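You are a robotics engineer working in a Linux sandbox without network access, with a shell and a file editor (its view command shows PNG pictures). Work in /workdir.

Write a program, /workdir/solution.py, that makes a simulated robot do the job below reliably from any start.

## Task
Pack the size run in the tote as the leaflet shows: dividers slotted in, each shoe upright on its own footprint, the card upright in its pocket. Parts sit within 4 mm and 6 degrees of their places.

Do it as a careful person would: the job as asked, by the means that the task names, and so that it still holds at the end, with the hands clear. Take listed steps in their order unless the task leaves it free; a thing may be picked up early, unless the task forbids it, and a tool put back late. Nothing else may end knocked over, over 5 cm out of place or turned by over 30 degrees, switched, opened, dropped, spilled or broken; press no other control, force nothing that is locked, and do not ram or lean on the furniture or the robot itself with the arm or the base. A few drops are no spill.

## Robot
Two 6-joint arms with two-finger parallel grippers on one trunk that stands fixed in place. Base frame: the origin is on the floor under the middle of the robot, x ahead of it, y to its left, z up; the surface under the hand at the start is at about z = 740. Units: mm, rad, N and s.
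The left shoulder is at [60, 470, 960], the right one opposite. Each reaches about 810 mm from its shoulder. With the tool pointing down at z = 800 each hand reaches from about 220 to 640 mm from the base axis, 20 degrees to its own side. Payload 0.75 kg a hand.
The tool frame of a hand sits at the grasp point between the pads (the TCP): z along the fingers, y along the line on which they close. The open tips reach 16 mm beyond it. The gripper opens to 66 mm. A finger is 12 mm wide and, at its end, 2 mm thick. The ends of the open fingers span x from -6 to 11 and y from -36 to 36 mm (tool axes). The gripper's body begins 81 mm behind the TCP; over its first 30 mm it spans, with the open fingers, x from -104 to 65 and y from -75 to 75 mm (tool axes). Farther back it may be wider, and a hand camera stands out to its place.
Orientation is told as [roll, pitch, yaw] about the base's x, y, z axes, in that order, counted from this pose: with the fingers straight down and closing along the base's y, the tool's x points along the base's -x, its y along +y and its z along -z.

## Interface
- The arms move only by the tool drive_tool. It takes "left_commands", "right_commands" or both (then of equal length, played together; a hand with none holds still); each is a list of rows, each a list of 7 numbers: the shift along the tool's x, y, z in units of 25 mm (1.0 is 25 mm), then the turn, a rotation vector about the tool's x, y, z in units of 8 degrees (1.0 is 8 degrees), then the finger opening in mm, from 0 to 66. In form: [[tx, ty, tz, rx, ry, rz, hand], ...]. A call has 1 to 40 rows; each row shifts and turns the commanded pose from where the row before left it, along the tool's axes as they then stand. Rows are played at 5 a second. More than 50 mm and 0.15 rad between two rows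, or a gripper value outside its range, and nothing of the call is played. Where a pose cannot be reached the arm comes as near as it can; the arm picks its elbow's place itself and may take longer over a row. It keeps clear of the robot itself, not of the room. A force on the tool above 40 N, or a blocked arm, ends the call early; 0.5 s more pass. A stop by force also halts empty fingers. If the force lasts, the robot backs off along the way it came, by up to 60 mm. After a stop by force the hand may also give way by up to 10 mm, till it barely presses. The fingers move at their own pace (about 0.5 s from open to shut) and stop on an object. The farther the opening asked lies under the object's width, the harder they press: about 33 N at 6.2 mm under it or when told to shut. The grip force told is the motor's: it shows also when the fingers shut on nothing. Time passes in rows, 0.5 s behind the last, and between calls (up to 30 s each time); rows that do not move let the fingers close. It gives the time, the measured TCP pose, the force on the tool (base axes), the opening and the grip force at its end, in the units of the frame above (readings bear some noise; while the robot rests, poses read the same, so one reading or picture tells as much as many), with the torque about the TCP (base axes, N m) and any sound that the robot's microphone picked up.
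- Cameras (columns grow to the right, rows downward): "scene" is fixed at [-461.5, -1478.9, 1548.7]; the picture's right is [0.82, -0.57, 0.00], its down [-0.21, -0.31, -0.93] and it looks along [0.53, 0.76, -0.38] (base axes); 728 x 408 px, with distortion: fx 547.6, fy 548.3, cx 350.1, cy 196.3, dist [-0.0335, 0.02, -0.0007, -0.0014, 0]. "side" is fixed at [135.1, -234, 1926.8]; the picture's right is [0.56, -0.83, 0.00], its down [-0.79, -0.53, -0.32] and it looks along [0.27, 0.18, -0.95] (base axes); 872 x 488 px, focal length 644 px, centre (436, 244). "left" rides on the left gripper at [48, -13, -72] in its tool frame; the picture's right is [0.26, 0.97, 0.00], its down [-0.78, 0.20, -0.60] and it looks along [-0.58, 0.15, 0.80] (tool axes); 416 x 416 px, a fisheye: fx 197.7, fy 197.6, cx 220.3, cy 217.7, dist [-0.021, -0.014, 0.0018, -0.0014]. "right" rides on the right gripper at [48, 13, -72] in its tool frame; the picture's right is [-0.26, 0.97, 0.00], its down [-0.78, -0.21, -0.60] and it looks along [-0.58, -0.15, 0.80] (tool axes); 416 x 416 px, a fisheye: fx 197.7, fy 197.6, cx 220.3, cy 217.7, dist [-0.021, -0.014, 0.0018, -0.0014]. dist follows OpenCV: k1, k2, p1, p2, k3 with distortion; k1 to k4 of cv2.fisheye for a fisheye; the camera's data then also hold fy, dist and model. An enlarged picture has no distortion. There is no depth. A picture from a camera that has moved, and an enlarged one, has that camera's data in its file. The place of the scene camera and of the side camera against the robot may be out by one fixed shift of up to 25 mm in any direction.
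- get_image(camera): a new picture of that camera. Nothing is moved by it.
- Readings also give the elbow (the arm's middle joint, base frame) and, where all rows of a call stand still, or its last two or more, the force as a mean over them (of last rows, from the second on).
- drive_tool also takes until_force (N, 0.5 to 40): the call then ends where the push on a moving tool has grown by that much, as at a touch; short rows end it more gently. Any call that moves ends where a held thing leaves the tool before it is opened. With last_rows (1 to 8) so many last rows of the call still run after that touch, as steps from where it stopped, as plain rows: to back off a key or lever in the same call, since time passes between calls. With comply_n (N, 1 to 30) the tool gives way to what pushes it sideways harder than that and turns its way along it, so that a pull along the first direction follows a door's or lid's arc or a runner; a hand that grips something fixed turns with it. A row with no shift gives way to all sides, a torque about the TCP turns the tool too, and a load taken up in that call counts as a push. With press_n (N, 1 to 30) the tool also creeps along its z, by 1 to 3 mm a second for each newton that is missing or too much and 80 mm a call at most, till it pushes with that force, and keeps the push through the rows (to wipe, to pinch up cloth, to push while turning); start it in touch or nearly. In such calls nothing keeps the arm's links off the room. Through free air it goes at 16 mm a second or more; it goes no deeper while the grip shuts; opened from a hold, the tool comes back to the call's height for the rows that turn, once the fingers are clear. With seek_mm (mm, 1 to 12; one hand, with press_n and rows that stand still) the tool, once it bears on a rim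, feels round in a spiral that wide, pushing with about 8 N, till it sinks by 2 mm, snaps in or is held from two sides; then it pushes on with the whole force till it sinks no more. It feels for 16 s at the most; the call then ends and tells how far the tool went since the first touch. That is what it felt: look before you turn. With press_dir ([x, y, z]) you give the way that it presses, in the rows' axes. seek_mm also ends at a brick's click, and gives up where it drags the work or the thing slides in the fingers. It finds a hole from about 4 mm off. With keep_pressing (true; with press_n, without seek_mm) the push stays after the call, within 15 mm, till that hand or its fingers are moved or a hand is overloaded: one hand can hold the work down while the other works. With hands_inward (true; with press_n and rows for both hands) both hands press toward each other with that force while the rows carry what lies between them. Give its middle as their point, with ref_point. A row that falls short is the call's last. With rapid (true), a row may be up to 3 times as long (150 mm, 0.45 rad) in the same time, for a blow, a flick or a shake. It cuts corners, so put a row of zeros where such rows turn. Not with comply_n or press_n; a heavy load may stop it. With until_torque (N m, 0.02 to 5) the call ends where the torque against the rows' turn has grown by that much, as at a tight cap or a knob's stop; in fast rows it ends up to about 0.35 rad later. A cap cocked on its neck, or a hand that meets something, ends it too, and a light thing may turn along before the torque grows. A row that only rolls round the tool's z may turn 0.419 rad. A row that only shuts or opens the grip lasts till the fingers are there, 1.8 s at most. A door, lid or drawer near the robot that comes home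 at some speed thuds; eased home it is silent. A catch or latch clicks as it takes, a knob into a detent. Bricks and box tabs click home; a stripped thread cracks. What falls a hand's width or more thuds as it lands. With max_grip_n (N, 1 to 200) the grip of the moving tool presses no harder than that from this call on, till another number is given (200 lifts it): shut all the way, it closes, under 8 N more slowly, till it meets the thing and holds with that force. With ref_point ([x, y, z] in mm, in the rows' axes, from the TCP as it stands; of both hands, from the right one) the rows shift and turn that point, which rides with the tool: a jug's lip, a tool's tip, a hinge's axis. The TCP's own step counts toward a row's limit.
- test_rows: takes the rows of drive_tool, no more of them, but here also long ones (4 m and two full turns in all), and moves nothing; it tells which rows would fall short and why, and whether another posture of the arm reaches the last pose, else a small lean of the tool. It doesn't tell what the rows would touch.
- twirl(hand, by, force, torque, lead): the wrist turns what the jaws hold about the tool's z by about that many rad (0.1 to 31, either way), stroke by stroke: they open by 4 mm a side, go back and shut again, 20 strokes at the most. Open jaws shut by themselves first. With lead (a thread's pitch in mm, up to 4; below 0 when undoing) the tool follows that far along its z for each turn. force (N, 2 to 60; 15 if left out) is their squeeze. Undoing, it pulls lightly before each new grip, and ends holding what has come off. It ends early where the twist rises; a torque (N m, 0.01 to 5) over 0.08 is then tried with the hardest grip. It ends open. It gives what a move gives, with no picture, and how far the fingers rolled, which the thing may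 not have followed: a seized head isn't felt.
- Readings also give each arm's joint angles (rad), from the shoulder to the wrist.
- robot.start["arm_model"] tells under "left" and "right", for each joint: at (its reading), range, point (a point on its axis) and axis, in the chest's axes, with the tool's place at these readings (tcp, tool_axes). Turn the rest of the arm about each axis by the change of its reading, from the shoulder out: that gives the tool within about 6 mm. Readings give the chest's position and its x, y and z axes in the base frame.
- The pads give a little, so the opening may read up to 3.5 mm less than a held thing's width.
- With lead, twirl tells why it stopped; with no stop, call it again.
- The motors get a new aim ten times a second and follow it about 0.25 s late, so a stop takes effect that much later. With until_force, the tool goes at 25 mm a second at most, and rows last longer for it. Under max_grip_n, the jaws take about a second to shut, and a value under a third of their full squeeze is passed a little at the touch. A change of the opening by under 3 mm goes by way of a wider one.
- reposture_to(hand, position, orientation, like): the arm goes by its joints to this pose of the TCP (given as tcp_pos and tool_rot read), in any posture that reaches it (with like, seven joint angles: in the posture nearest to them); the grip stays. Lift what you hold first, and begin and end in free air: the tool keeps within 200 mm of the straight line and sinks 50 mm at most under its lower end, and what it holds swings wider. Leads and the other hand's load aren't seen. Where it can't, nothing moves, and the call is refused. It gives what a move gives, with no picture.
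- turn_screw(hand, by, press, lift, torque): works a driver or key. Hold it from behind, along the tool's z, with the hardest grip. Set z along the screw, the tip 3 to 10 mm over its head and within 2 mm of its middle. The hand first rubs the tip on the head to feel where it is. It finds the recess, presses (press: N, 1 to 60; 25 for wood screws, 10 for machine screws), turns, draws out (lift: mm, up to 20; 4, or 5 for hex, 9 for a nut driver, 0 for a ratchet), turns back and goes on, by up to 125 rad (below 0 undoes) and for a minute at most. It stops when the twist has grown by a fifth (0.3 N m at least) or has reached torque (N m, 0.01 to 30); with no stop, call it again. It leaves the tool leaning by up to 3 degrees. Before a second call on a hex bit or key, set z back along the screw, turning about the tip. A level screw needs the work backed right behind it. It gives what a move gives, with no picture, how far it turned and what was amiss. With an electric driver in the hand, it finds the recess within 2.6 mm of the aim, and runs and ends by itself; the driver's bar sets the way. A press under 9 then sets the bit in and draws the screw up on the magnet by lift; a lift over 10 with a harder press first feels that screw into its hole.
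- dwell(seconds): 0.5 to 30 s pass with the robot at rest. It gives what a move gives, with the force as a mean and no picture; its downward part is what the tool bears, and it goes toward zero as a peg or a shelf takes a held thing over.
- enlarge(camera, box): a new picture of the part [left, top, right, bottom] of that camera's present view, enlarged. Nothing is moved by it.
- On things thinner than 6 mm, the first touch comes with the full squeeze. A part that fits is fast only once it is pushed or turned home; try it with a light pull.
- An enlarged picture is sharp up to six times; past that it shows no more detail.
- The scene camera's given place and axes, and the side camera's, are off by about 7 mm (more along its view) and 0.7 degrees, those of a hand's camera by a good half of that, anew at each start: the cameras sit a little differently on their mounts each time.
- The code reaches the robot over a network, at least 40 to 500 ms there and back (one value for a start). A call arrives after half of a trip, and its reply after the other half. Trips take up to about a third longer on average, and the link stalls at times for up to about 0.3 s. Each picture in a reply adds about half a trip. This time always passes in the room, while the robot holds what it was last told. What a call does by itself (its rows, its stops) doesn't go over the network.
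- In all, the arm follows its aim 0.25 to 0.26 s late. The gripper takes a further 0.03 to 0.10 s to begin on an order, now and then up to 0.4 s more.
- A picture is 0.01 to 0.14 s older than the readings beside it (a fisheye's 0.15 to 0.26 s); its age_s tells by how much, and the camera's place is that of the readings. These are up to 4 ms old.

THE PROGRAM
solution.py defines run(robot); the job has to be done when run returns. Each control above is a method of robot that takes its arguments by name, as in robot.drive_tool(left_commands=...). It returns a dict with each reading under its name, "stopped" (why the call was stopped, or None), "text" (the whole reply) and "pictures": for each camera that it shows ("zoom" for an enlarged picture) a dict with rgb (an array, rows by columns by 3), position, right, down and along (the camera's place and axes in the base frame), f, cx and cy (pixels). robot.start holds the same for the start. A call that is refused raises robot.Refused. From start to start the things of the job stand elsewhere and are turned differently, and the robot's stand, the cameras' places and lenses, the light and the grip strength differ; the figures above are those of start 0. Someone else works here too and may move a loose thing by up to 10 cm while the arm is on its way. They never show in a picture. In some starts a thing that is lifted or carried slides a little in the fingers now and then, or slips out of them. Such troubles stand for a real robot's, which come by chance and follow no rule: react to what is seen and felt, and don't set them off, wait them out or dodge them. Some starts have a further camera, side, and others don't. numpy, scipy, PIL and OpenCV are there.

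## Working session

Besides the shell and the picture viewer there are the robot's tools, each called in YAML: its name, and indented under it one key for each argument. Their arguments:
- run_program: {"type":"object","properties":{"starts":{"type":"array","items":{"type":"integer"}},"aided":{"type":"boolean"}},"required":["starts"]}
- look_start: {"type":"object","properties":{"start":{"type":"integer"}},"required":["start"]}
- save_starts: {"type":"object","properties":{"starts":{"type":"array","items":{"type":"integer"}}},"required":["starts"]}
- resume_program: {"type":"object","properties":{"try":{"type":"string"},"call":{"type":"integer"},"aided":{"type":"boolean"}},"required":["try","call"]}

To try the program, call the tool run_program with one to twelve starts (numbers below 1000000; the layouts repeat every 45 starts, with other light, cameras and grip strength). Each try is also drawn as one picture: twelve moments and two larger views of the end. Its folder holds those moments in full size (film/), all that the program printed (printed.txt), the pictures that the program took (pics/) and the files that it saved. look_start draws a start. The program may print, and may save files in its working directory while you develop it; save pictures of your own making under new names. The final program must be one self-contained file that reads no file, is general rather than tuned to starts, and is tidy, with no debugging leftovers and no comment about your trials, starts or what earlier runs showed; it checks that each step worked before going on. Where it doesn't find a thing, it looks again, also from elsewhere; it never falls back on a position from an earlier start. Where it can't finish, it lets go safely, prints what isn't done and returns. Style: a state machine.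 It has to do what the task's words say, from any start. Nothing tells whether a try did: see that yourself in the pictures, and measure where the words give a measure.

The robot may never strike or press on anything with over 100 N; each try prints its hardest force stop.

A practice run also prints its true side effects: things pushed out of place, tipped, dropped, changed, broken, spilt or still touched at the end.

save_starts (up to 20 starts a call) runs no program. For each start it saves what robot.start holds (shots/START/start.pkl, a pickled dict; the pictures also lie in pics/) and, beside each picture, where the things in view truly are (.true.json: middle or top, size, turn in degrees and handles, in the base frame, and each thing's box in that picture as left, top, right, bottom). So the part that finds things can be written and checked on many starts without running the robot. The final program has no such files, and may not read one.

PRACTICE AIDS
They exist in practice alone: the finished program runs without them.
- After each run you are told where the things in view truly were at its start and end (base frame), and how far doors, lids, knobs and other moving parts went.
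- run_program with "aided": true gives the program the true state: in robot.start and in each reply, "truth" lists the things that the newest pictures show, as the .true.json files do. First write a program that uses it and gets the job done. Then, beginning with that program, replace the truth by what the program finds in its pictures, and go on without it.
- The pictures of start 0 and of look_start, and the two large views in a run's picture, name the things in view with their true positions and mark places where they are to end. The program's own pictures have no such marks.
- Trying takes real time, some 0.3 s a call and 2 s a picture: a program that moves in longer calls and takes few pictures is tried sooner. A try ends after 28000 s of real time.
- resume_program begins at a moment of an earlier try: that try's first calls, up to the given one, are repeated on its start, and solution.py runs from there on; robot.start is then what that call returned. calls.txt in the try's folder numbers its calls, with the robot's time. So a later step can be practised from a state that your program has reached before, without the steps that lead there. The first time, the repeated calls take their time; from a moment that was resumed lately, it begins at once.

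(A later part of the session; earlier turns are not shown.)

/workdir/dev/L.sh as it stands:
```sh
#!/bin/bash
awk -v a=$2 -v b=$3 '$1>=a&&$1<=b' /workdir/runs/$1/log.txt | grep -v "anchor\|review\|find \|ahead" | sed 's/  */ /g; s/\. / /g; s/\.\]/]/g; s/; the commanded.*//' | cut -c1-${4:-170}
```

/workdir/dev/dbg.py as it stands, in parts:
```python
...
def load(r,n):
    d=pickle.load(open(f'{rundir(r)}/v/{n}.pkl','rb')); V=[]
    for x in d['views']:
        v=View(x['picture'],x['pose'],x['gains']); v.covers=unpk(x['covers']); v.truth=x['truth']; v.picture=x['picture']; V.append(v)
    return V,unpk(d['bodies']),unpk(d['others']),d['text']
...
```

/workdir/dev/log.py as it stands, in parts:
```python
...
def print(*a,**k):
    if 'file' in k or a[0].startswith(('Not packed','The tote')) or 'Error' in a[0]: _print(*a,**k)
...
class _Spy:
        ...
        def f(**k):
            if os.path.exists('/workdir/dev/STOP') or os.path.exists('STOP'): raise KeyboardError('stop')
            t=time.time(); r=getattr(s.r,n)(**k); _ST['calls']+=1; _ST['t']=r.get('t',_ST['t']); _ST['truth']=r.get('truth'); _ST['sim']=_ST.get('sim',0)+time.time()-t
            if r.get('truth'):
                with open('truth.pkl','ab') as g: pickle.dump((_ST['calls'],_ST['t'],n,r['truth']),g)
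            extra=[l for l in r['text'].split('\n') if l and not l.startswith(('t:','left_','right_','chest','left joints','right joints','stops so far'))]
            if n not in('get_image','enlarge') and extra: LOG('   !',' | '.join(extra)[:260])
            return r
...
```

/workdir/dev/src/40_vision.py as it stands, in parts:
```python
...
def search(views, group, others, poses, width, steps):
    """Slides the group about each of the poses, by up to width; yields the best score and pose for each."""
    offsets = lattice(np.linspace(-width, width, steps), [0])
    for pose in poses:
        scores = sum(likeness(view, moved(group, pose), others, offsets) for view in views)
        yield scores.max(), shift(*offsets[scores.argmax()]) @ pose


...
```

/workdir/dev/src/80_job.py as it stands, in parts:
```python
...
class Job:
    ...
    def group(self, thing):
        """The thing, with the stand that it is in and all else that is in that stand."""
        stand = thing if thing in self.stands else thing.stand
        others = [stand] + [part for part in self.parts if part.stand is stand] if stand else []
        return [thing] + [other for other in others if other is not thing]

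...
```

resume_program:
  try: "024_start53"
  call: 810
  aided: true

```text
start 53: the program ran to its end; ended at 1208 s after 47 calls; force stops 0; side effects: none; picture: runs/029_start53/film.png
truly, at the start (base frame, mm): brown divider middle [549.0, 181.0, 776.0], turned 1.0 degrees; brown divider middle [548.0, 217.0, 776.0], turned 1.0 degrees; brown divider middle [548.0, 253.0, 776.0], turned 1.0 degrees; white divider middle [547.0, 289.0, 776.0], turned 1.0 degrees; pink shoe middle [372.0, -410.0, 771.0], turned -98.0 degrees; pink shoe middle [571.0, -299.0, 771.0], turned 85.0 degrees; yellow shoe middle [365.0, 404.0, 773.0], turned -62.0 degrees; yellow shoe middle [584.0, -560.0, 773.0], turned 43.0 degrees; green shoe middle [384.0, -280.0, 775.0], turned -89.0 degrees; green shoe middle [561.0, -405.0, 775.0], turned 95.0 degrees; red shoe middle [413.0, -574.0, 778.0], turned -133.0 degrees; red shoe middle [553.0, 413.0, 777.0], turned 38.0 degrees; size run card middle [326.0, 258.0, 776.0], turned -92.0 degrees; shoe strap middle [372.0, 408.0, 790.0], turned to -0.0 degrees (shut 0.0, open 110.0); card stand middle [325.0, 259.0, 751.0], turned -92.0 degrees; grooved tote middle [491.0, -50.0, 776.0], turned -90.0 degrees
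truly, at the end (base frame, mm): brown divider middle [494.0, -133.0, 774.0], turned -180.0 degrees; brown divider middle [494.0, -51.0, 774.0], turned 0.0 degrees; brown divider middle [493.0, 30.0, 774.0], turned 0.0 degrees; white divider middle [494.0, -51.0, 774.0], turned -90.0 degrees; pink shoe middle [405.0, 69.0, 775.0], turned -90.0 degrees; pink shoe middle [632.0, -303.0, 771.0], turned 166.0 degrees; yellow shoe middle [365.0, 404.0, 773.0], turned -62.0 degrees; yellow shoe middle [584.0, -560.0, 773.0], turned 43.0 degrees; green shoe middle [586.0, 525.0, 775.0], turned -120.0 degrees; green shoe middle [561.0, -405.0, 775.0], turned 95.0 degrees; red shoe middle [413.0, -574.0, 778.0], turned -133.0 degrees; red shoe middle [405.0, -305.0, 777.0], turned 32.0 degrees; size run card middle [326.0, 258.0, 776.0], turned -92.0 degrees; shoe strap middle [630.0, -309.0, 786.0], turned to -0.0 degrees (shut 0.0, open 110.0); shoe strap middle [553.0, -405.0, 793.0], turned to -0.0 degrees (shut 0.0, open 110.0); shoe strap middle [400.0, -298.0, 796.0], turned to -0.0 degrees (shut 0.0, open 110.0)
truly, parts that move: shoe strap turns from 0 (shut) to 110 (open) degrees: -0 at the start, -0 to -0 on the way, -0 at the end; shoe strap turns from 0 (shut) to 110 (open) degrees: -0 at the start, -0 to -0 on the way, -0 at the end; shoe strap turns from 0 (shut) to 110 (open) degrees: -0 at the start, -0 to -0 on the way, -0 at the end; shoe strap turns from 0 (shut) to 110 (open) degrees: -0 at the start, -0 to -0 on the way, -0 at the end; shoe strap turns from 0 (shut) to 110 (open) degrees: -0 at the start, -0 to -0 on the way, -0 at the end; shoe strap turns from 0 (shut) to 110 (open) degrees: -0 at the start, -0 to -0 on the way, -0 at the end; shoe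 strap turns from 0 (shut) to 110 (open) degrees: -0 at the start, -0 to -0 on the way, -0 at the end; shoe strap turns from 0 (shut) to 110 (open) degrees: -0 at the start, -0 to -0 on the way, -0 at the end
```

resume_program:
  try: "024_start51"
  call: 905
  aided: true

```text
start 51: the program ran to its end; ended at 1424 s after 41 calls; force stops 0; side effects: none; picture: runs/030_start51/film.png
truly, at the start (base frame, mm): brown divider middle [526.0, 196.0, 776.0], turned 1.0 degrees; brown divider middle [525.0, 232.0, 776.0], turned 1.0 degrees; brown divider middle [525.0, 268.0, 776.0], turned 1.0 degrees; white divider middle [524.0, 304.0, 776.0], turned 1.0 degrees; pink shoe middle [335.0, -384.0, 771.0], turned -89.0 degrees; pink shoe middle [532.0, -292.0, 771.0], turned -70.0 degrees; yellow shoe middle [287.0, 414.0, 773.0], turned -13.0 degrees; yellow shoe middle [410.0, -589.0, 773.0], turned 115.0 degrees; green shoe middle [341.0, -289.0, 775.0], turned -83.0 degrees; green shoe middle [548.0, -407.0, 775.0], turned 75.0 degrees; red shoe middle [346.0, -465.0, 778.0], turned 92.0 degrees; red shoe middle [537.0, 465.0, 777.0], turned 14.0 degrees; size run card middle [293.0, 222.0, 776.0], turned -72.0 degrees; grooved tote middle [441.0, -50.0, 776.0], turned -90.0 degrees; card stand middle [292.0, 221.0, 751.0], turned -72.0 degrees; shoe strap middle [288.0, 421.0, 790.0], turned to -0.0 degrees (shut 0.0, open 110.0)
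truly, at the end (base frame, mm): brown divider middle [445.0, -133.0, 774.0], turned -180.0 degrees; brown divider middle [494.0, -53.0, 812.0], turned 17.0 degrees; brown divider middle [443.0, 29.0, 774.0], turned 0.0 degrees; white divider middle [494.0, -53.0, 812.0], turned -95.0 degrees; pink shoe middle [356.0, 70.0, 775.0], turned -90.0 degrees; pink shoe middle [351.0, -307.0, 771.0], turned 91.0 degrees; yellow shoe middle [287.0, 414.0, 773.0], turned -13.0 degrees; yellow shoe middle [410.0, -589.0, 773.0], turned 115.0 degrees; green shoe middle [444.0, 439.0, 775.0], turned -1.0 degrees; green shoe middle [548.0, -407.0, 775.0], turned 75.0 degrees; red shoe middle [346.0, -465.0, 778.0], turned 92.0 degrees; red shoe middle [534.0, -565.0, 777.0], turned 0.0 degrees; size run card middle [293.0, 222.0, 776.0], turned -72.0 degrees; shoe strap middle [344.0, -307.0, 786.0], turned to -0.0 degrees (shut 0.0, open 110.0); shoe strap middle [337.0, -466.0, 796.0], turned to -0.0 degrees (shut 0.0, open 110.0); shoe strap middle [540.0, -405.0, 793.0], turned to -0.0 degrees (shut 0.0, open 110.0)
truly, parts that move: shoe strap turns from 0 (shut) to 110 (open) degrees: -0 at the start, -0 to -0 on the way, -0 at the end; shoe strap turns from 0 (shut) to 110 (open) degrees: -0 at the start, -0 to -0 on the way, -0 at the end; shoe strap turns from 0 (shut) to 110 (open) degrees: -0 at the start, -0 to -0 on the way, -0 at the end; shoe strap turns from 0 (shut) to 110 (open) degrees: -0 at the start, -0 to -0 on the way, -0 at the end; shoe strap turns from 0 (shut) to 110 (open) degrees: -0 at the start, -0 to -0 on the way, -0 at the end; shoe strap turns from 0 (shut) to 110 (open) degrees: -0 at the start, -0 to -0 on the way, -0 at the end; shoe strap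 turns from 0 (shut) to 110 (open) degrees: -0 at the start, -0 to -0 on the way, -0 at the end; shoe strap turns from 0 (shut) to 110 (open) degrees: -0 at the start, -0 to -0 on the way, -0 at the end
```

```bash
cd /workdir/dev && cat > R.sh <<'E'
#!/bin/bash
./L.sh $1 ${2:-0} ${3:-9999} 230 | grep "plan 0\|gap\| load\|TROUBLE\|lies\|Error" | sed 's/ shoe//; s/\] \[[0-9. ]*\] est/] est/; s/plan 0//' | cut -c1-150 | head -50
E
chmod +x R.sh; ./R.sh 029_start53; echo; ./R.sh 030_start51
```

```text
810 0s  right pink [right at [40 -8 19] pitch 122 roll 70 flip 1 w 32/32/40 -> [ 150 -256 13] [-90 -0 -29] ] 
825 1157s gap 32.7 31.6 32.1 
834 1179s load right pink 0.69 280 [ -1.18 2.49 1.12 -10.83 0.81 -0.29] est [ 168.8 -256.6 126.9] -90.9 40.0 true [ 170.5 -256 127 ] 270.0 38 [v2]

905 0s  right pink [right at [-23 17 41] pitch 15 roll -39 flip 0 w 6/13/34 -> [ -93 -255 0] [180 0 0] ] 
923 1388s gap 14.5 5.8 13.3 
930 1406s load right pink 0.73 258 [ 3.66 0.39 -3.9 -0.31 -3.4 -1.95] est [ -94.6 -259.5 117.2] 178.3 3.6 true [ -92.5 -258 117 ] 179.0 3 [v2]
```

```bash
cd /workdir/dev && cat > marg.py <<'E'
import re,sys,glob,numpy as np
np.set_printoptions(precision=2,suppress=True,linewidth=200)
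L=[(f.split('/')[-2],l) for p in sys.argv[1:] for f in glob.glob(f'/workdir/runs/{p}*/log.txt') for l in open(f)]
def show(name,v,rev=False):
    v=sorted(v,reverse=rev); print(name,len(v),'median',v[len(v)//2][0],'worst',[(round(x[0],2),x[1][-2:],x[2]) for x in v[:5]])
show('feet',[(sum(map(float,re.search(r'\[(.*)\]',l).group(1).split())),r,l.split()[0]) for r,l in L if ' feet [' in l])
for k in ('refit','load','check'):
    for n in ('divider','shoe','card'):
        m=[(re.search(n+r' ([\d.]+) (\d+)',l),r,l) for r,l in L if f'  {k} ' in l and '==' not in l and n+' ' in l[:60]]
        show(k+' '+n,[(float(x.group(1)),r,l.split()[0]) for x,r,l in m])
show('sight',[(float(l.split()[3]),r,l.split()[0]) for r,l in L if ' sight ' in l])
show('misses',[(float(l.split()[4]),r,l.split()[0]) for r,l in L if ' misses ' in l],True)
show('tote',[(float(l.split()[3]),r,l.split()[0]) for r,l in L if '    tote ' in l])
show('final',[(float(l.split()[-1]),r,l.split()[0]) for r,l in L if ' final ' in l and 'shoe' in l],True)
show('miss',[(float(l.split()[-2]),r,l.split()[0]) for r,l in L if '  miss ' in l and float(l.split()[-2])<5],True)
E
python3 marg.py 027 024_start0 024_start3 024_start1 024_start49; cat ev.py | head -30
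```

```text
feet 52 median -0.38 worst [(-0.58, 't0', '110'), (-0.53, '19', '104'), (-0.53, '54', '100'), (-0.52, '54', '113'), (-0.51, '18', '107')]
refit divider 106 median 0.8 worst [(0.65, '49', '248'), (0.66, '17', '204'), (0.68, '17', '201'), (0.69, 't0', '191'), (0.69, '49', '245')]
refit shoe 680 median 0.9 worst [(0.0, '17', '871'), (0.0, '57', '533'), (0.04, 't0', '784'), (0.04, '13', '558'), (0.12, 't3', '971')]
refit card 22 median 0.93 worst [(0.57, '13', '995'), (0.62, '13', '998'), (0.63, '49', '1520'), (0.63, '49', '1523'), (0.71, 't3', '1116')]
load divider 290 median 0.91 worst [(0.75, '18', '321'), (0.8, 't0', '136'), (0.8, '17', '386'), (0.8, '17', '400'), (0.81, '55', '215')]
load shoe 295 median 0.87 worst [(0.44, '49', '934'), (0.55, '54', '484'), (0.62, '54', '538'), (0.64, '54', '591'), (0.66, 't0', '726')]
load card 55 median 0.86 worst [(0.69, '17', '941'), (0.72, '16', '910'), (0.73, '18', '886'), (0.74, '49', '1537'), (0.74, '60', '1284')]
check divider 53 median 0.98 worst [(0.75, '13', '422'), (0.76, '11', '392'), (0.8, 't0', '390'), (0.81, '18', '403'), (0.86, '57', '379')]
check shoe 215 median 0.89 worst [(0.62, '17', '994'), (0.64, '13', '1061'), (0.65, '16', '966'), (0.66, '13', '1061'), (0.71, 't0', '1080')]
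check card 22 median 0.82 worst [(0.59, 't3', '1179'), (0.66, '16', '966'), (0.68, '60', '1333'), (0.73, '55', '1593'), (0.74, '17', '994')]
sight 273 median 0.94 worst [(0.84, '13', '41'), (0.84, '16', '60'), (0.84, '19', '33'), (0.85, '13', '34'), (0.85, 't3', '37')]
misses 273 median 1.7 worst [(3.8, 't0', '64'), (3.5, '54', '70'), (3.5, '54', '34'), (3.5, '54', '31'), (3.5, '19', '33')]
tote 937 median 0.89 worst [(0.0, '54', '1458'), (0.0, '54', '1467'), (0.0, '54', '1500'), (0.0, '54', '1509'), (0.0, '54', '1555')]
final 88 median 0.28 worst [(0.87, '13', '1061'), (0.69, '49', '1585'), (0.68, 't3', '1179'), (0.65, 't3', '1179'), (0.59, '13', '1061')]
miss 168 median 0.11 worst [(1.08, '13', '691'), (0.78, '13', '946'), (0.75, '55', '974'), (0.74, 't3', '840'), (0.72, '16', '845')]
# truth before/after each slip-out
import sys,pickle,re,glob
def hist(d):
    f=open(d+'/truth.pkl','rb'); H=[]
    while True:
        try: H.append(pickle.load(f))
        except EOFError: return H
for d in sum([sorted(glob.glob('/workdir/runs/'+a)) for a in sys.argv[1:]],[]):
    L=open(d+'/log.txt').read().split('\n'); H=None; picks=0
    for l in L:
        m=re.search(r'== pick (.*) $',l)
        if m: name=m.group(1)
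        if re.search(r's   gap',l): picks+=1; t0=int(l.split()[1][:-1])
        if 'held thing left' in l and ' ! ' in l:
            c=int(l.split()[0]); print(d[-11:],'call',c,'pick no',picks,name,'after',int(l.split()[1][:-1])-t0,'s',re.search(r'row \d+',l).group(0))
            try: H=H or hist(d)
            except FileNotFoundError: continue
            key=' '.join(name.split()[-2:]) if 'shoe' in name else name.split()[-1]
            g=lambda h:[(t['centre'],t['yaw'],t['tilt']) for t in h[3] if t['name'].endswith(key)]
            b=[g(h) for h in H if h[0]<c and g(h)][-1]; seen=[]
            for h in H:
                if c<=h[0]<c+10:
                    for x in g(h):
                        if x not in seen and x not in b: seen.append(x)
            print('    before',b,'\n    after',seen)
    print(d[-11:],'picks',picks)
```

```bash
cd /workdir/dev && cat > fin.py <<'E'
# true final errors from truth.pkl (rounded to 1 mm) against the program's own measures
import sys,pickle,glob,re,numpy as np
np.set_printoptions(precision=1,suppress=True,linewidth=200)
E=[]
for d in sum([sorted(glob.glob('/workdir/runs/'+a+'*')) for a in sys.argv[1:]],[]):
    log=open(d+'/log.txt').read()
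    if ' final card' not in log: continue
    f=open(d+'/truth.pkl','rb'); H=[]
    while True:
        try: H.append(pickle.load(f))
        except EOFError: break
    T={(t['name'],tuple(t['centre'])) for h in [h for h in H if h[2] in('get_image','enlarge')][-4:] for t in h[3]}
    B=np.array([c for n,c in T if 'divider' in n and 'stand' not in n]); W=np.array([c for n,c in T if n=='white divider'])[0]
    B[:,1]-=81*np.round((B[:,1]-W[1])/81); o=B.mean(0)[:2]
    S=np.array([c for n,c in T if n.endswith('shoe')])[:,:2]-o
    e=np.array([min(S-(173*(i//4-.5),81*(1.5-i%4)),key=np.linalg.norm) for i in range(8)]); E.append(e)
    own=[4*float(x) for x in re.findall(r'final .* shoe \w+ ([\d.]+)',log)][-8:]
    print(d[-11:],np.linalg.norm(e,axis=1),np.array(own))
E=np.array(E); print('mean',E.mean(0).T,'sd',E.std(0).T,sep='\n')
E
python3 fin.py 027 024; grep -h " feet \[" ../runs/02[247]*/log.txt | sed 's/.*\[//; s/\]//' | awk '{s=$1+$2; print (s<0?-s:s), $1, $2}' | sort -n | head -3; python3 -c "
import json; d=json.load(open('/workdir/shots/0/pics/000_side.true.json')); print(d.keys()); print({k:v for k,v in d.items() if k!='things'})" | cut -c1-600
```

```text
027_start16 [2.5 1.6 0.7 0.7 2.1 2.5 2.1 0.7] [1.2 1.2 0.6 0.4 1.7 1.4 1.5 1.4]
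027_start17 [0.2 0.2 2.  3.  0.8 0.2 2.  2.7] [1.2 0.3 1.4 2.2 0.4 0.9 1.3 1.2]
027_start18 [1.2 0.2 0.8 1.6 2.1 1.  1.2 1. ] [0.8 1.4 0.6 1.9 1.2 0.9 0.4 1.3]
027_start19 [0.9 0.9 1.5 1.5 1.3 1.3 1.3 3.6] [1.3 0.6 1.  1.1 2.  1.6 0.7 1.8]
027_start55 [2.  0.6 0.6 0.6 0.6 1.3 1.3 2. ] [1.8 0.7 0.2 0.4 0.4 0.7 0.5 0.7]
027_start60 [1.2 0.2 1.2 1.  1.8 2.7 1.6 1. ] [0.8 0.5 0.8 1.8 1.6 1.7 0.6 0.7]
/024_start0 [0.7 0.7 1.6 0.7 1.6 0.7 2.1 0.7] [1.  0.5 1.9 0.9 0.5 0.8 1.6 0.6]
024_start11 [1.1 0.5 0.5 1.1 1.8 1.1 1.1 3.5] [1.3 0.7 1.3 0.9 1.2 1.  1.  2. ]
024_start13 [2.1 0.7 0.7 0.7 1.6 2.5 1.6 1.6] [1.7 2.4 1.6 0.3 2.3 3.5 1.7 1.3]
/024_start3 [4.4 2.5 4.4 2.5 2.7 1.2 1.  4.1] [2.6 1.4 2.7 0.5 0.4 0.6 1.2 1.7]
024_start49 [1.2 2.2 1.6 0.8 0.2 0.2 1.  0.8] [0.7 1.1 0.4 0.9 2.8 2.2 0.7 1.1]
mean
[[ 0.3  0.1 -0.3 -0.  -0.1 -0.7 -1.2 -1.4]
 [-0.4 -0.2  0.7  0.8 -0.9 -0.6  0.4  0.6]]
sd
[[1.2 0.5 0.8 0.7 1.1 1.2 0.3 1.5]
 [1.5 1.1 1.3 1.1 0.8 0.6 0.8 0.9]]
0.32 0.14 0.18
0.32 0.18 0.14
0.33 -0.19 -0.14
dict_keys(['time_s', 'things'])
{'time_s': 0.0}
```

View /workdir/start0/pics/000_side.png

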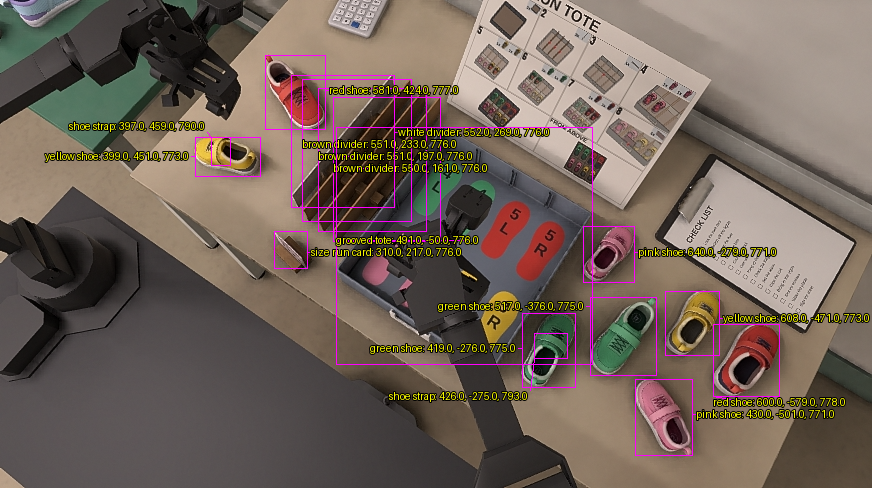

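```bash
cd /workdir && ls dev dev/src && wc -l dev/src/*.py && cat dev/build.sh && cat dev/x_drop.py dev/x_res.py && cat dev/resume.txt
```

```text
dev:
L.sh
R.sh
armfit.py
ba0.py
ba1.py
base0.py
build.sh
dbg.py
e1.py
e2.py
e3.py
ed.py
ev.py
fin.py
foot.py
grip.py
log.py
marg.py
mont.py
rect.py
resume.txt
sag.py
shoedata.py
shoefit.py
shoewrite.py
show.py
sm.sh
src
t1.py
t10.py
t11.py
t12.py
t13.py
t14.py
t15.py
t16.py
t17.py
t18.py
t19.py
t2.py
t20.py
t21.py
t22.py
t23.py
t24.py
t25.py
t26.py
t27.py
t3.py
t30.py
t31.py
t32.py
t33.py
t34.py
t4.py
t5.py
t6.py
t7.py
t8.py
t9.py
tr.py
truecam.py
v1
v2
v3
x1.py
x2.py
x3.py
x_drop.py
x_exp.py
x_res.py

dev/src:
10_geom.py
20_mesh.py
30_parts.py
35_shoe.py
40_vision.py
50_arm.py
60_bench.py
70_plan.py
80_job.py
   105 dev/src/10_geom.py
    91 dev/src/20_mesh.py
    84 dev/src/30_parts.py
    65 dev/src/35_shoe.py
   395 dev/src/40_vision.py
   306 dev/src/50_arm.py
   246 dev/src/60_bench.py
   318 dev/src/70_plan.py
   440 dev/src/80_job.py
  2050 total
#!/bin/bash
# build.sh [extra.py] : development build with logging;  build.sh final : without LOG lines
cd /workdir
if [ "$1" = final ]; then cat dev/src/*.py | grep -v '^ *\(LOG\|SAVE\)(' | sed -e :a -e '/^\n*$/{$d;N;ba' -e '}' > solution.py
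else cat dev/src/*.py $1 dev/log.py > solution.py; fi
python3 -m py_compile solution.py && wc -l solution.py
# experiment: let each shoe fall once on its way (starts 45..899)
import os
_START=int(os.getcwd().split('start')[-1].split('_')[0]) if 'start' in os.getcwd() else 0
_RNG=np.random.default_rng(_START); _DROPPED=set(); _follow=Arm.follow
def _follow2(self,path,opening=None,pace=40,rest=0):
    if not(45<=_START<900 and pace==30 and isinstance(self.load,Shoe) and self.load.name not in _DROPPED): return _follow(self,path,opening,pace,rest)
    _DROPPED.add(self.load.name)
    P=[self.joints]+list(path); Q=np.vstack([np.linspace(a,b,21)[1:] for a,b in zip(P,P[1:])])
    X=np.array([(self.shoulder@links(q)[2])[:3,3] for q in Q]); w=1+2.*((abs(X[:,0])<190)&(abs(X[:,1])<180)); w[-2:]=0
    k=_RNG.choice(len(Q),p=w/w.sum()); k2=min(k+3,len(Q)-1); real=self.robot; gap=self.gap
    class R:
        def drive_tool(s,**kw):
            for rows in kw.values():
                for row in rows[-3:]: row[6]=gap+3
            return real.drive_tool(**kw)
    self.robot=R()
    try: _follow(self,list(path[:k2//20])+[Q[k2]],opening,pace,rest)
    finally: self.robot=real
    self.grip(0); LOG('DROP',self.load.name,X[k2].round(),self.gap)
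    raise Trouble('dropped on purpose')
Arm.follow=_follow2
_plan=Job.plan
def plan(self): return _plan(self) if any(p.pose is None or p.fallen for p in self.waiting) else None
Job.plan=plan
027_start57 1475
024_start53 810
024_start51 905
027_start54 1421
```

```bash
cd /workdir && cat dev/src/80_job.py
```

```text
# ---------------------------------------------------------------- the job

PATIENCE = 24                               # plans and troubles in a row that bring no part to its place
SWEEPS = [[((x, y * side, 0), (-0.15, 0)) for side in (-1, 1) for x, y in ((-70, 290), (70, 290), (70, 490), (-70, 490))],
          [((x, y * side, 0), (-0.3, -0.3 * side)) for side in (1, -1) for y in (90, 380, 600) for x in (-130, 130)]]


class Job:
    """The state machine. Each state is a method that returns the next one, or raises Trouble."""

    def __init__(self, robot):
        self.bench, self.troubles = Bench(robot), (Trouble, robot.Refused)
        self.stands = rack, card_stand = [Body(RACK), Body(CARD_STAND)]
        across = turn_z(-90 * DEG)
        self.dividers = [
            Board(f"{name} divider", LONG_DIVIDER, BROWN, shift(0, side * CELL_WIDTH, FLOOR), 18, rack, side - 0.5)
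            for name, side in (("right", -1), ("middle", 0), ("left", 1))
        ] + [Board("cross divider", CROSS_DIVIDER, WHITE, shift(z=FLOOR) @ across, 16, rack, 1.5)]
        self.shoes = [Shoe(index) for index in range(8)]
        self.card = Board("card", SIZE_CARD, CARD, shift(-HALF_LENGTH - 1.8, 0, POCKET_FLOOR) @ across, 10, card_stand, 0)
        self.parts = self.dividers + self.shoes + [self.card]
        self.bench.things += self.stands + self.parts
        self.leg = self.focus = None
        self.calibrated, self.surveyed, self.unsorted = False, False, []
        self.patience, self.progress = PATIENCE, 0

    def run(self):
        state = self.begin
        while state:
            LOG('==', state.__name__, self.leg and self.leg.part.name)
            try:
                state = state()
            except self.troubles as trouble:
                LOG('TROUBLE', trouble)
                print(f"{state.__name__}: {trouble}")
                self.patience -= 1
                state = self.recover if self.patience > 0 else self.finish

    # helpers

    @property
    def waiting(self):
        return [part for part in self.parts if not part.packed]

    @property
    def goal(self):
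        return self.bench.tote.pose @ self.leg.goal

    def group(self, thing):
        """The thing, with the stand that it is in and all else that is in that stand."""
        stand = thing if thing in self.stands else thing.stand
        others = [stand] + [part for part in self.parts if part.stand is stand] if stand else []
        return [thing] + [other for other in others if other is not thing]

    def forget(self, thing):
        self.focus = thing.lost_at = thing.middle
        for body in self.group(thing):
            body.pose = None

    def fit_resting(self, thing, views):
        group = self.group(thing)
        sigma, pivot = (spread(4, 3), thing.middle) if thing in self.shoes and thing.fallen else (ON_TABLE, thing.pose[:3, 3])
        return refine(views, group, self.bench.standing(*group), sigma, shift(*pivot))

    def refit(self, part, view):
        """Brings the pose of a waiting part up to date; returns by how much it changed."""
        fit = self.fit_resting(part, [view])
        LOG('  refit', part.name, round(fit.quality, 2), fit.matched, fit.vector / spread(1, 1), TRUE(self, part, fit.pose), view=view, bodies=moved(self.group(part), fit.pose), others=self.bench.standing(*self.group(part)))
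        if fit.quality < 0.33:
            self.forget(part)
            raise Trouble(f"the {part.name} is not where it was")
        change = apart(part.pose, fit.pose)
        move(self.group(part), fit.pose)
        return change

    def review(self, views, things):
        """Checks the poses of waiting things against the views; returns whether all of them are still there."""
        for thing in things:
            near = best_views(views, thing.middle, 1)
            fit = self.fit_resting(thing, near) if near else None
            if fit and fit.expected > 50:
                LOG('  review', getattr(thing, 'name', 'stand'), round(fit.quality, 2), fit.expected, fit.vector / spread(1, 1))
                if fit.quality < 0.28:
                    self.forget(thing)
                elif fit.quality > 0.55 and (apart(thing.pose, fit.pose) > (8, 6)).any():
                    move(self.group(thing), fit.pose)
        return all(thing.pose is not None for thing in things)

    def loose_things(self):
        return self.stands + [part for part in self.waiting if part.stand is None]

    def seek(self, thing, views):
        """Searches the views for a stand with its boards, or for a part on its own."""
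        group = self.group(thing)
        model = [Body(body.mesh, np.eye(4) if body is thing else body.slot) for body in group]
        fit = find(views, model, self.bench.standing(), BROWN if thing in self.stands else thing.material)
        for body, copy in zip(group, moved(model, fit.pose) if fit else []):
            body.pose = copy.pose
        if self.surveyed and thing in self.shoes and not (fit and fit.quality > 0.72 and fit.matched > 45):
            self.seek_fallen(thing, views)

    def seek_fallen(self, shoe, views):
        """Looks closely at the patches of a shoe's colour, and searches there for the shoe in any attitude."""
        known = self.bench.standing(shoe)
        spots = list(unexplained(views, shoe.material, known, 14, [30, 65, 100])[:4])
        if shoe.lost_at is not None:
            close = [np.linalg.norm((spot - shoe.lost_at)[:2]) < 200 for spot in spots]
            spots = [spots[index] for index in np.argsort(np.logical_not(close), kind="stable")]
            spots.insert(min(sum(close), 1), np.r_[shoe.lost_at[:2], 50])
        for spot in spots[:3]:
            near = self.bench.views_of([(spot, slant) for slant in ((0, 0), (-0.4, 0.5), (-0.4, -0.5))],
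                                       [270, 330], spot + lattice((-110, 110), [0]))
            if len(near) < 2:
                continue
            self.bench.tie(near, known)
            fit = find_fallen(near, shoe.mesh, known, spot)
            if fit.quality > 0.55 and fit.matched > 100 and not taken(Body(shoe.mesh, fit.pose), known):
                shoe.pose = fit.pose if tumbled(fit.pose) else shift(z=FLOOR * self.bench.in_tote(fit.pose)) @ level(fit.pose)
                LOG('  lies', shoe.name, round(fit.quality, 2), shoe.fallen, TRUE(self, shoe, shoe.pose))
                return

    def measure_load(self, arm, sigma):
        """Measures with both cameras how the hand holds its load; returns by how much that has changed."""
        held, others = arm.carried(), self.bench.standing()
        corners = lattice((-40, 40), [0])
        views = self.bench.look_with_both(arm, np.vstack([held[0].points, *(held[0].points[:, None] * (1, 1, 0) + corners)]))
        pivot = frame(held[0].pose[:3, :3], (arm.tool @ inverse(FINGERTIPS))[:3, 3])
        fit = refine(views, held, others, sigma, pivot)
        if fit.quality < 0.6:
            rough = refine(views[1:], held, others, spread(8, 10), pivot)
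            fit = max(fit, refine(views, moved(held, rough.pose), others, spread(3, 3), pivot), key=lambda fit: fit.closeness)
        LOG('  load', arm.load.name, round(fit.quality, 2), fit.matched, fit.vector / spread(1, 1), fit.sigma / spread(1, 1), TRUE(self, arm.load, fit.pose), views=views, bodies=[Body(arm.load.mesh, fit.pose), self.bench.tote], others=others)
        if fit.quality < 0.4 or fit.matched < 15:
            arm.slipped = arm.gap < 0.1
            raise Unseen(f"the {arm.load.name} is not to be seen in the hand")
        arm.hold = inverse(arm.tool) @ fit.pose
        return apart(held[0].pose, fit.pose)

    def measure_placed(self, part, views):
        """Measures a part that was put down; returns how far it is from its place."""
        fit = refine(views, [part], self.bench.standing(), part.play)
        LOG('  check', part.name, round(fit.quality, 2), fit.matched, fit.vector / spread(1, 1), fit.sigma / spread(1, 1), TRUE(self, part, fit.pose), views=views, bodies=[Body(part.mesh, fit.pose)], others=self.bench.standing(part))
        if fit.quality < 0.4:
            part.packed = False
            self.forget(part)
            raise Trouble(f"the {part.name} is not where it was put")
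        part.pose = fit.pose
        return part.error(self.bench.tote)

    def hover(self):
        """Brings the load over its goal."""
        arm = self.leg.arm
        tool = self.goal @ inverse(arm.hold)
        tool = shift(z=CRUISE + 5 - min(apply(self.goal, arm.load.mesh.points)[:, 2].min(), self.lowest(tool))) @ tool
        self.bench.travel(arm, [arm.nearest(shift(z=more) @ tool) for more in (12, 30, 60)])
        arm.slide(tool)

    def watch(self):
        """Lets the other arm look on, from another side at each try, and measures the load."""
        arm, watcher = self.leg.arm, self.bench.other(self.leg.arm)
        directions = np.array([(-0.1, watcher.sign, 0.9), (-0.6, 0.6 * watcher.sign, 1), (-1, 0.4 * watcher.sign, 1)])
        index = -1 - self.leg.tries if arm.load.mesh in (CROSS_DIVIDER, SIZE_CARD) else self.leg.tries
        self.bench.face(watcher, arm.carried()[0].middle - 30 * UP, directions[index % 3], [280, 340, 420])
        self.measure_load(arm, spread((3, 2, 3), (3, 4, 2)))

    def lowest(self, tool):
        return apply(tool, hand_cloud(self.leg.opening))[:, 2].min()

    # states

    def begin(self):
        for arm in self.bench.arms:
            arm.take_command()
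        return self.calibrate

    def calibrate(self):
        for arm in self.bench.arms[::-1]:
            self.bench.calibrate(arm)
        self.bench.confirm(self.bench.arms[1])
        self.calibrated = True
        return self.survey

    def survey(self):
        """Finds the things whose place is not known: first near the last trouble, then all over the table."""
        near = [] if self.focus is None else [[(self.focus * (1, 1, 0), (slant, 0)) for slant in (-0.15, -0.7)]]
        self.focus, views = None, []
        for stations in near + SWEEPS:
            fresh = self.bench.views_of(stations, [252 + self.bench.headroom])
            views += fresh
            LOG('survey', views=fresh)
            self.review(fresh, [thing for thing in self.loose_things() if thing.pose is not None])
            self.unsorted += [pair for pair in zip(self.shoes[::2], self.shoes[1::2])
                              if pair not in self.unsorted and all(shoe.pose is None for shoe in pair)]
            for thing in self.loose_things():
                if thing.pose is None:
                    self.seek(thing, views)
            if all(part.pose is not None for part in self.waiting):
                break
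        if self.waiting and self.waiting[0].pose is None:
            self.patience -= PATIENCE // 3
            raise Trouble(f"the {self.waiting[0].name} is not to be found")
        return self.tell_feet

    def tell_feet(self):
        """Looks closely at each pair to tell its left shoe from its right."""
        for pair in [pair for pair in self.unsorted if all(shoe.pose is not None for shoe in pair)]:
            votes = []
            for shoe, twin in (pair, pair[::-1]):
                view = self.bench.view_of(shoe.middle, UP, [230, 280], shoe.points)
                self.refit(shoe, view)
                own, mirrored = (Fit([view], [Body(mesh, shoe.pose)], self.bench.standing(shoe), ON_TABLE, (1.5, 1))
                                 for mesh in (shoe.mesh, twin.mesh))
                votes.append(own.closeness - mirrored.closeness)
            LOG('feet', np.array(votes))
            if sum(votes) < 0:
                pair[0].pose, pair[1].pose = pair[1].pose, pair[0].pose
            self.unsorted.remove(pair)
        return self.plan

    def plan(self):
        SAVE(self)
        waiting, self.surveyed, self.bench.headroom = self.waiting, True, CRUISE
        if len(self.parts) - len(waiting) > self.progress:
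            self.patience, self.progress = PATIENCE, len(self.parts) - len(waiting)
        self.patience -= 1
        if self.patience < 0:
            return self.finish
        if not waiting:
            return self.inspect
        if waiting[0].pose is None:
            return self.survey
        self.leg = next_leg(self.bench, waiting)
        if self.leg is None:
            waiting[0].packed = waiting[0].error(self.bench.tote) < 0.92
            if not waiting[0].packed:
                self.forget(waiting[0])
            raise Trouble(f"there is no way to move the {waiting[0].name}")
        LOG('plan 0', self.leg.part.name, DESCRIBE(self.leg))
        return self.pick

    def pick(self):
        bench, part, arm, grasp = self.bench, self.leg.part, self.leg.arm, self.leg.grasp.pose
        self.focus = part.pose[:3, 3]
        lift = max(CRUISE + 4, part.points[:, 2].max() + 12) - self.lowest(part.pose @ grasp)
        bench.park(bench.other(arm))
        bench.travel(arm, [arm.nearest(shift(z=lift + more) @ part.pose @ grasp) for more in (45, 10, 70)], OPEN)
        view = bench.look(arm)
        if apart(part.pose, bench.tote.pose)[0] < 260:
            bench.follow_tote([view], bench.standing())
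        change = self.refit(part, view)
        if not self.review([view], [thing for thing in self.loose_things() if thing.pose is not None
                                    and thing not in self.group(part) and apart(thing.pose, part.pose)[0] < 160]):
            return self.survey
        if (change > (12, 8)).any():
            return self.plan
        arm.slide(shift(z=lift) @ part.pose @ grasp)
        if (self.refit(part, bench.look(arm)) > (5, 4)).any():
            return self.plan
        tool = part.pose @ grasp
        arm.slide(shift(z=lift - 5) @ aslant(tool, lift), opening=self.leg.opening)
        arm.lower(tool, 10, 2.5, slack=8 if part.fallen else 4.5)
        arm.settle(tool, 1.2)
        arm.seize(part, part.pose, self.leg.grasp)
        self.leg.source, part.stand = None if part.fallen else (part.pose, part.stand), None
        arm.rise(CRUISE)
        return self.hand_over if self.leg.taker else self.carry

    def hand_over(self):
        bench, part, giver, leg = self.bench, self.leg.part, self.leg.arm, self.leg.taker
        taker = leg.arm
        bench.park(taker)
        bench.travel(giver, [giver.nearest(self.goal @ inverse(giver.hold))])
        bench.face(taker, giver.carried()[0].middle, np.array([-1, 0.3 * taker.sign, 0.8]), [280, 340])
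        self.measure_load(giver, spread((3, 2, 3), (2, 4, 1.5)))
        tool = giver.tool @ giver.hold @ leg.grasp.pose
        bench.travel(taker, [taker.nearest(tool @ BACK_OFF)], leg.opening)
        try:
            taker.slide(tool @ shift(z=-25))
            taker.slide(tool)
            taker.settle(tool, 1.0)
            taker.seize(part, giver.tool @ giver.hold, leg.grasp)
            giver.load, self.leg = None, leg
        finally:
            empty = giver if taker.load else taker
            empty.grip(leg.opening)
            empty.slide(empty.tool @ BACK_OFF)
        return self.carry

    def carry(self):
        self.bench.park(self.bench.other(self.leg.arm))
        self.hover()
        if isinstance(self.leg.part, Board):
            return self.set_down if self.leg.stand else self.insert
        return self.set_down if self.bench.in_tote(self.goal) else self.lay_aside

    def insert(self):
        """Slots a board in corner first. The card also feels its way along the tote's wall."""
        arm, part = self.leg.arm, self.leg.part
        mouth, wall = (POCKET_TOP, self.bench.tote.pose[:3, 0]) if part is self.card else (RIM, np.zeros(3))

        def tool(along, height, tilt=12.0, press=0.0):
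            """With the low corner at this height and the other one tilt higher."""
            tilted = shift(part.half + along) @ turn_y(tilt / 2 / part.half) @ shift(-part.half)
            return shift(*wall * press + UP * (height - self.goal[2, 3])) @ self.goal @ tilted @ inverse(arm.hold)

        self.watch()
        arm.slide(tool(-3, RIM + 12, press=-4))
        arm.lower(tool(-3, RIM + 5, press=-4), 10)
        self.measure_load(arm, spread(1.5, 1.0))
        arm.lower(tool(-3, mouth + 3, press=-4), 6, 2.0)
        arm.settle(tool(-3, mouth + 3, press=2), 1.2)
        arm.lower(tool(-3, mouth - 5, press=2), 6, 2.0)
        arm.ease_to(tool(1.2, mouth - 5, press=2), 0)
        arm.ease_to(tool(1.2, mouth - 6, 0, press=2), 0)
        LOG('  level', arm.force, TRUE(self, part, arm.tool @ arm.hold))
        for height in (mouth - 17, self.goal[2, 3] + 20, self.goal[2, 3] + 2):
            arm.lower(tool(0, height, 0, press=1), 7, 2.0, slack=np.inf)
            if self.measure_load(arm, spread((1.5, 1.5, 3), (1, 2, 1)))[1] * DEG * part.half > 4:
                break       # it rubs on a wall and turns in the fingers; let go, it slides home
        if apply(arm.tool, arm.foot)[:, 2].max() > mouth - 3:
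            raise Trouble(f"the {part.name} has not gone into its slots")
        return self.release

    def set_down(self):
        arm = self.leg.arm
        self.watch()
        arm.lower(shift(z=22 if self.leg.stand else 14) @ self.goal @ inverse(arm.hold), 10, 4.0)
        self.measure_load(arm, spread(2, 1.5))
        tool = self.goal @ inverse(arm.hold)
        arm.lower(shift(z=5) @ tool, 10, 2.0, slack=5)
        arm.settle(tool, 0.9)
        arm.lower(tool, 6, slack=10)
        return self.release

    def lay_aside(self):
        """Puts a shoe on the table, from where it will be taken anew."""
        with contextlib.suppress(NoWay, Unseen):
            self.watch()
        tool = self.goal @ inverse(self.leg.arm.hold)
        self.leg.arm.lower(tool if self.lowest(tool) > 2 else self.goal @ self.leg.grasp.held, 9, slack=15)
        return self.release

    def release(self):
        arm, part = self.leg.arm, self.leg.part
        if not arm.feels():
            raise Trouble(f"the {part.name} has slipped from the fingers")
        part.pose, part.stand, self.focus = self.goal, self.leg.stand, self.goal[:3, 3]
        if self.bench.in_tote(part.pose):
            part.pose[2, 3] = part.place[2, 3]
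        arm.let_go()
        arm.rise(CRUISE + 30)
        arm.grip(OPEN)
        if part.fallen:
            self.forget(part)
            return self.survey
        return self.check

    def check(self):
        """Measures the part that was let go. Unless it is well within its place, it will be taken again."""
        arm, part = self.leg.arm, self.leg.part
        if not self.bench.in_tote(part.pose):
            self.refit(part, self.bench.look(arm))
            return self.plan
        error = self.measure_placed(part, self.bench.look_with_both(arm, np.vstack([part.points - 40, part.points + 40])))
        part.packed = error < min(0.55 + 0.12 * part.placings, 0.85)
        part.placings += 1
        if part.packed and isinstance(part, Board):
            part.pose = self.goal
        LOG('  miss', round(error, 2), part.packed)
        return self.plan

    def inspect(self):
        """Looks over the packed tote once more, from both sides."""
        bench, views = self.bench, []
        for arm in bench.arms:
            bench.park(bench.other(arm))
            for x, slant in ((-110, -0.6), (70, -0.1)):
                bench.face(arm, apply(bench.tote.pose, (x, 70 * arm.sign, 30)), np.array([slant, 0, 1]), [230, 280])
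                views.append(bench.look(arm))
        bench.tie(views, bench.standing())
        for part in self.shoes + [self.card]:
            part.packed = self.measure_placed(part, best_views(views, part.middle, 3)) < 0.92
            LOG('  final', part.name, part.packed, round(part.error(bench.tote), 2))
        if self.waiting:
            return self.plan
        for part in self.dividers:
            part.packed = Fit(views, [part], bench.standing(), part.play, (3, 2)).quality > 0.3
            LOG('  final', part.name, part.packed, round(Fit(views, [part], bench.standing(), part.play, (3, 2)).quality, 2))
        return self.finish

    def recover(self):
        """Brings both hands into free air after a trouble, and finds the state to go on from."""
        bench = self.bench
        for arm in bench.arms:
            if arm.load and not arm.feels():
                arm.load.pose = arm.tool @ arm.hold
                self.forget(arm.load)
                arm.load, bench.headroom = None, 2 * CRUISE     # it may lie on top of anything
        for arm in bench.arms:
            if not arm.load and not arm.opening:
                arm.let_go()
            arm.rise(bench.headroom)
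        if not self.calibrated:
            return self.calibrate
        if bench.tote_lost:
            bench.regain_tote(min(bench.arms, key=lambda arm: bool(arm.load)))
        leg = self.leg
        if not any(arm.load for arm in bench.arms):
            if leg and leg.part.pose is not None:
                leg.part.failures.append(leg)
            self.leg = None
            return self.survey
        leg.tries += 1
        if leg.source and leg.tries > (1 if isinstance(leg.part, Shoe) else 5):
            return self.turn_back
        return self.hand_over if leg.taker else self.carry

    def turn_back(self):
        """Makes the place from which the part was taken its goal."""
        leg = self.leg
        leg.goal, leg.stand = inverse(self.bench.tote.pose) @ leg.source[0], leg.source[1]
        leg.taker = leg.source = None
        leg.part.failures.append(leg)
        return self.carry

    def finish(self):
        """Lays down what a hand may still hold, draws both arms back and reports."""
        for arm in self.bench.arms:
            with contextlib.suppress(*self.troubles):
                if arm.load:
                    arm.lower(shift(z=-arm.carried()[0].points[:, 2].min()) @ arm.tool, 8)
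            with contextlib.suppress(*self.troubles):
                arm.let_go()
                arm.rise(CRUISE + 30)
                self.bench.park(arm)
        print("Not packed: " + ", ".join(part.name for part in self.waiting) if self.waiting else "The tote is packed.")


def run(robot):
    Job(robot).run()
```

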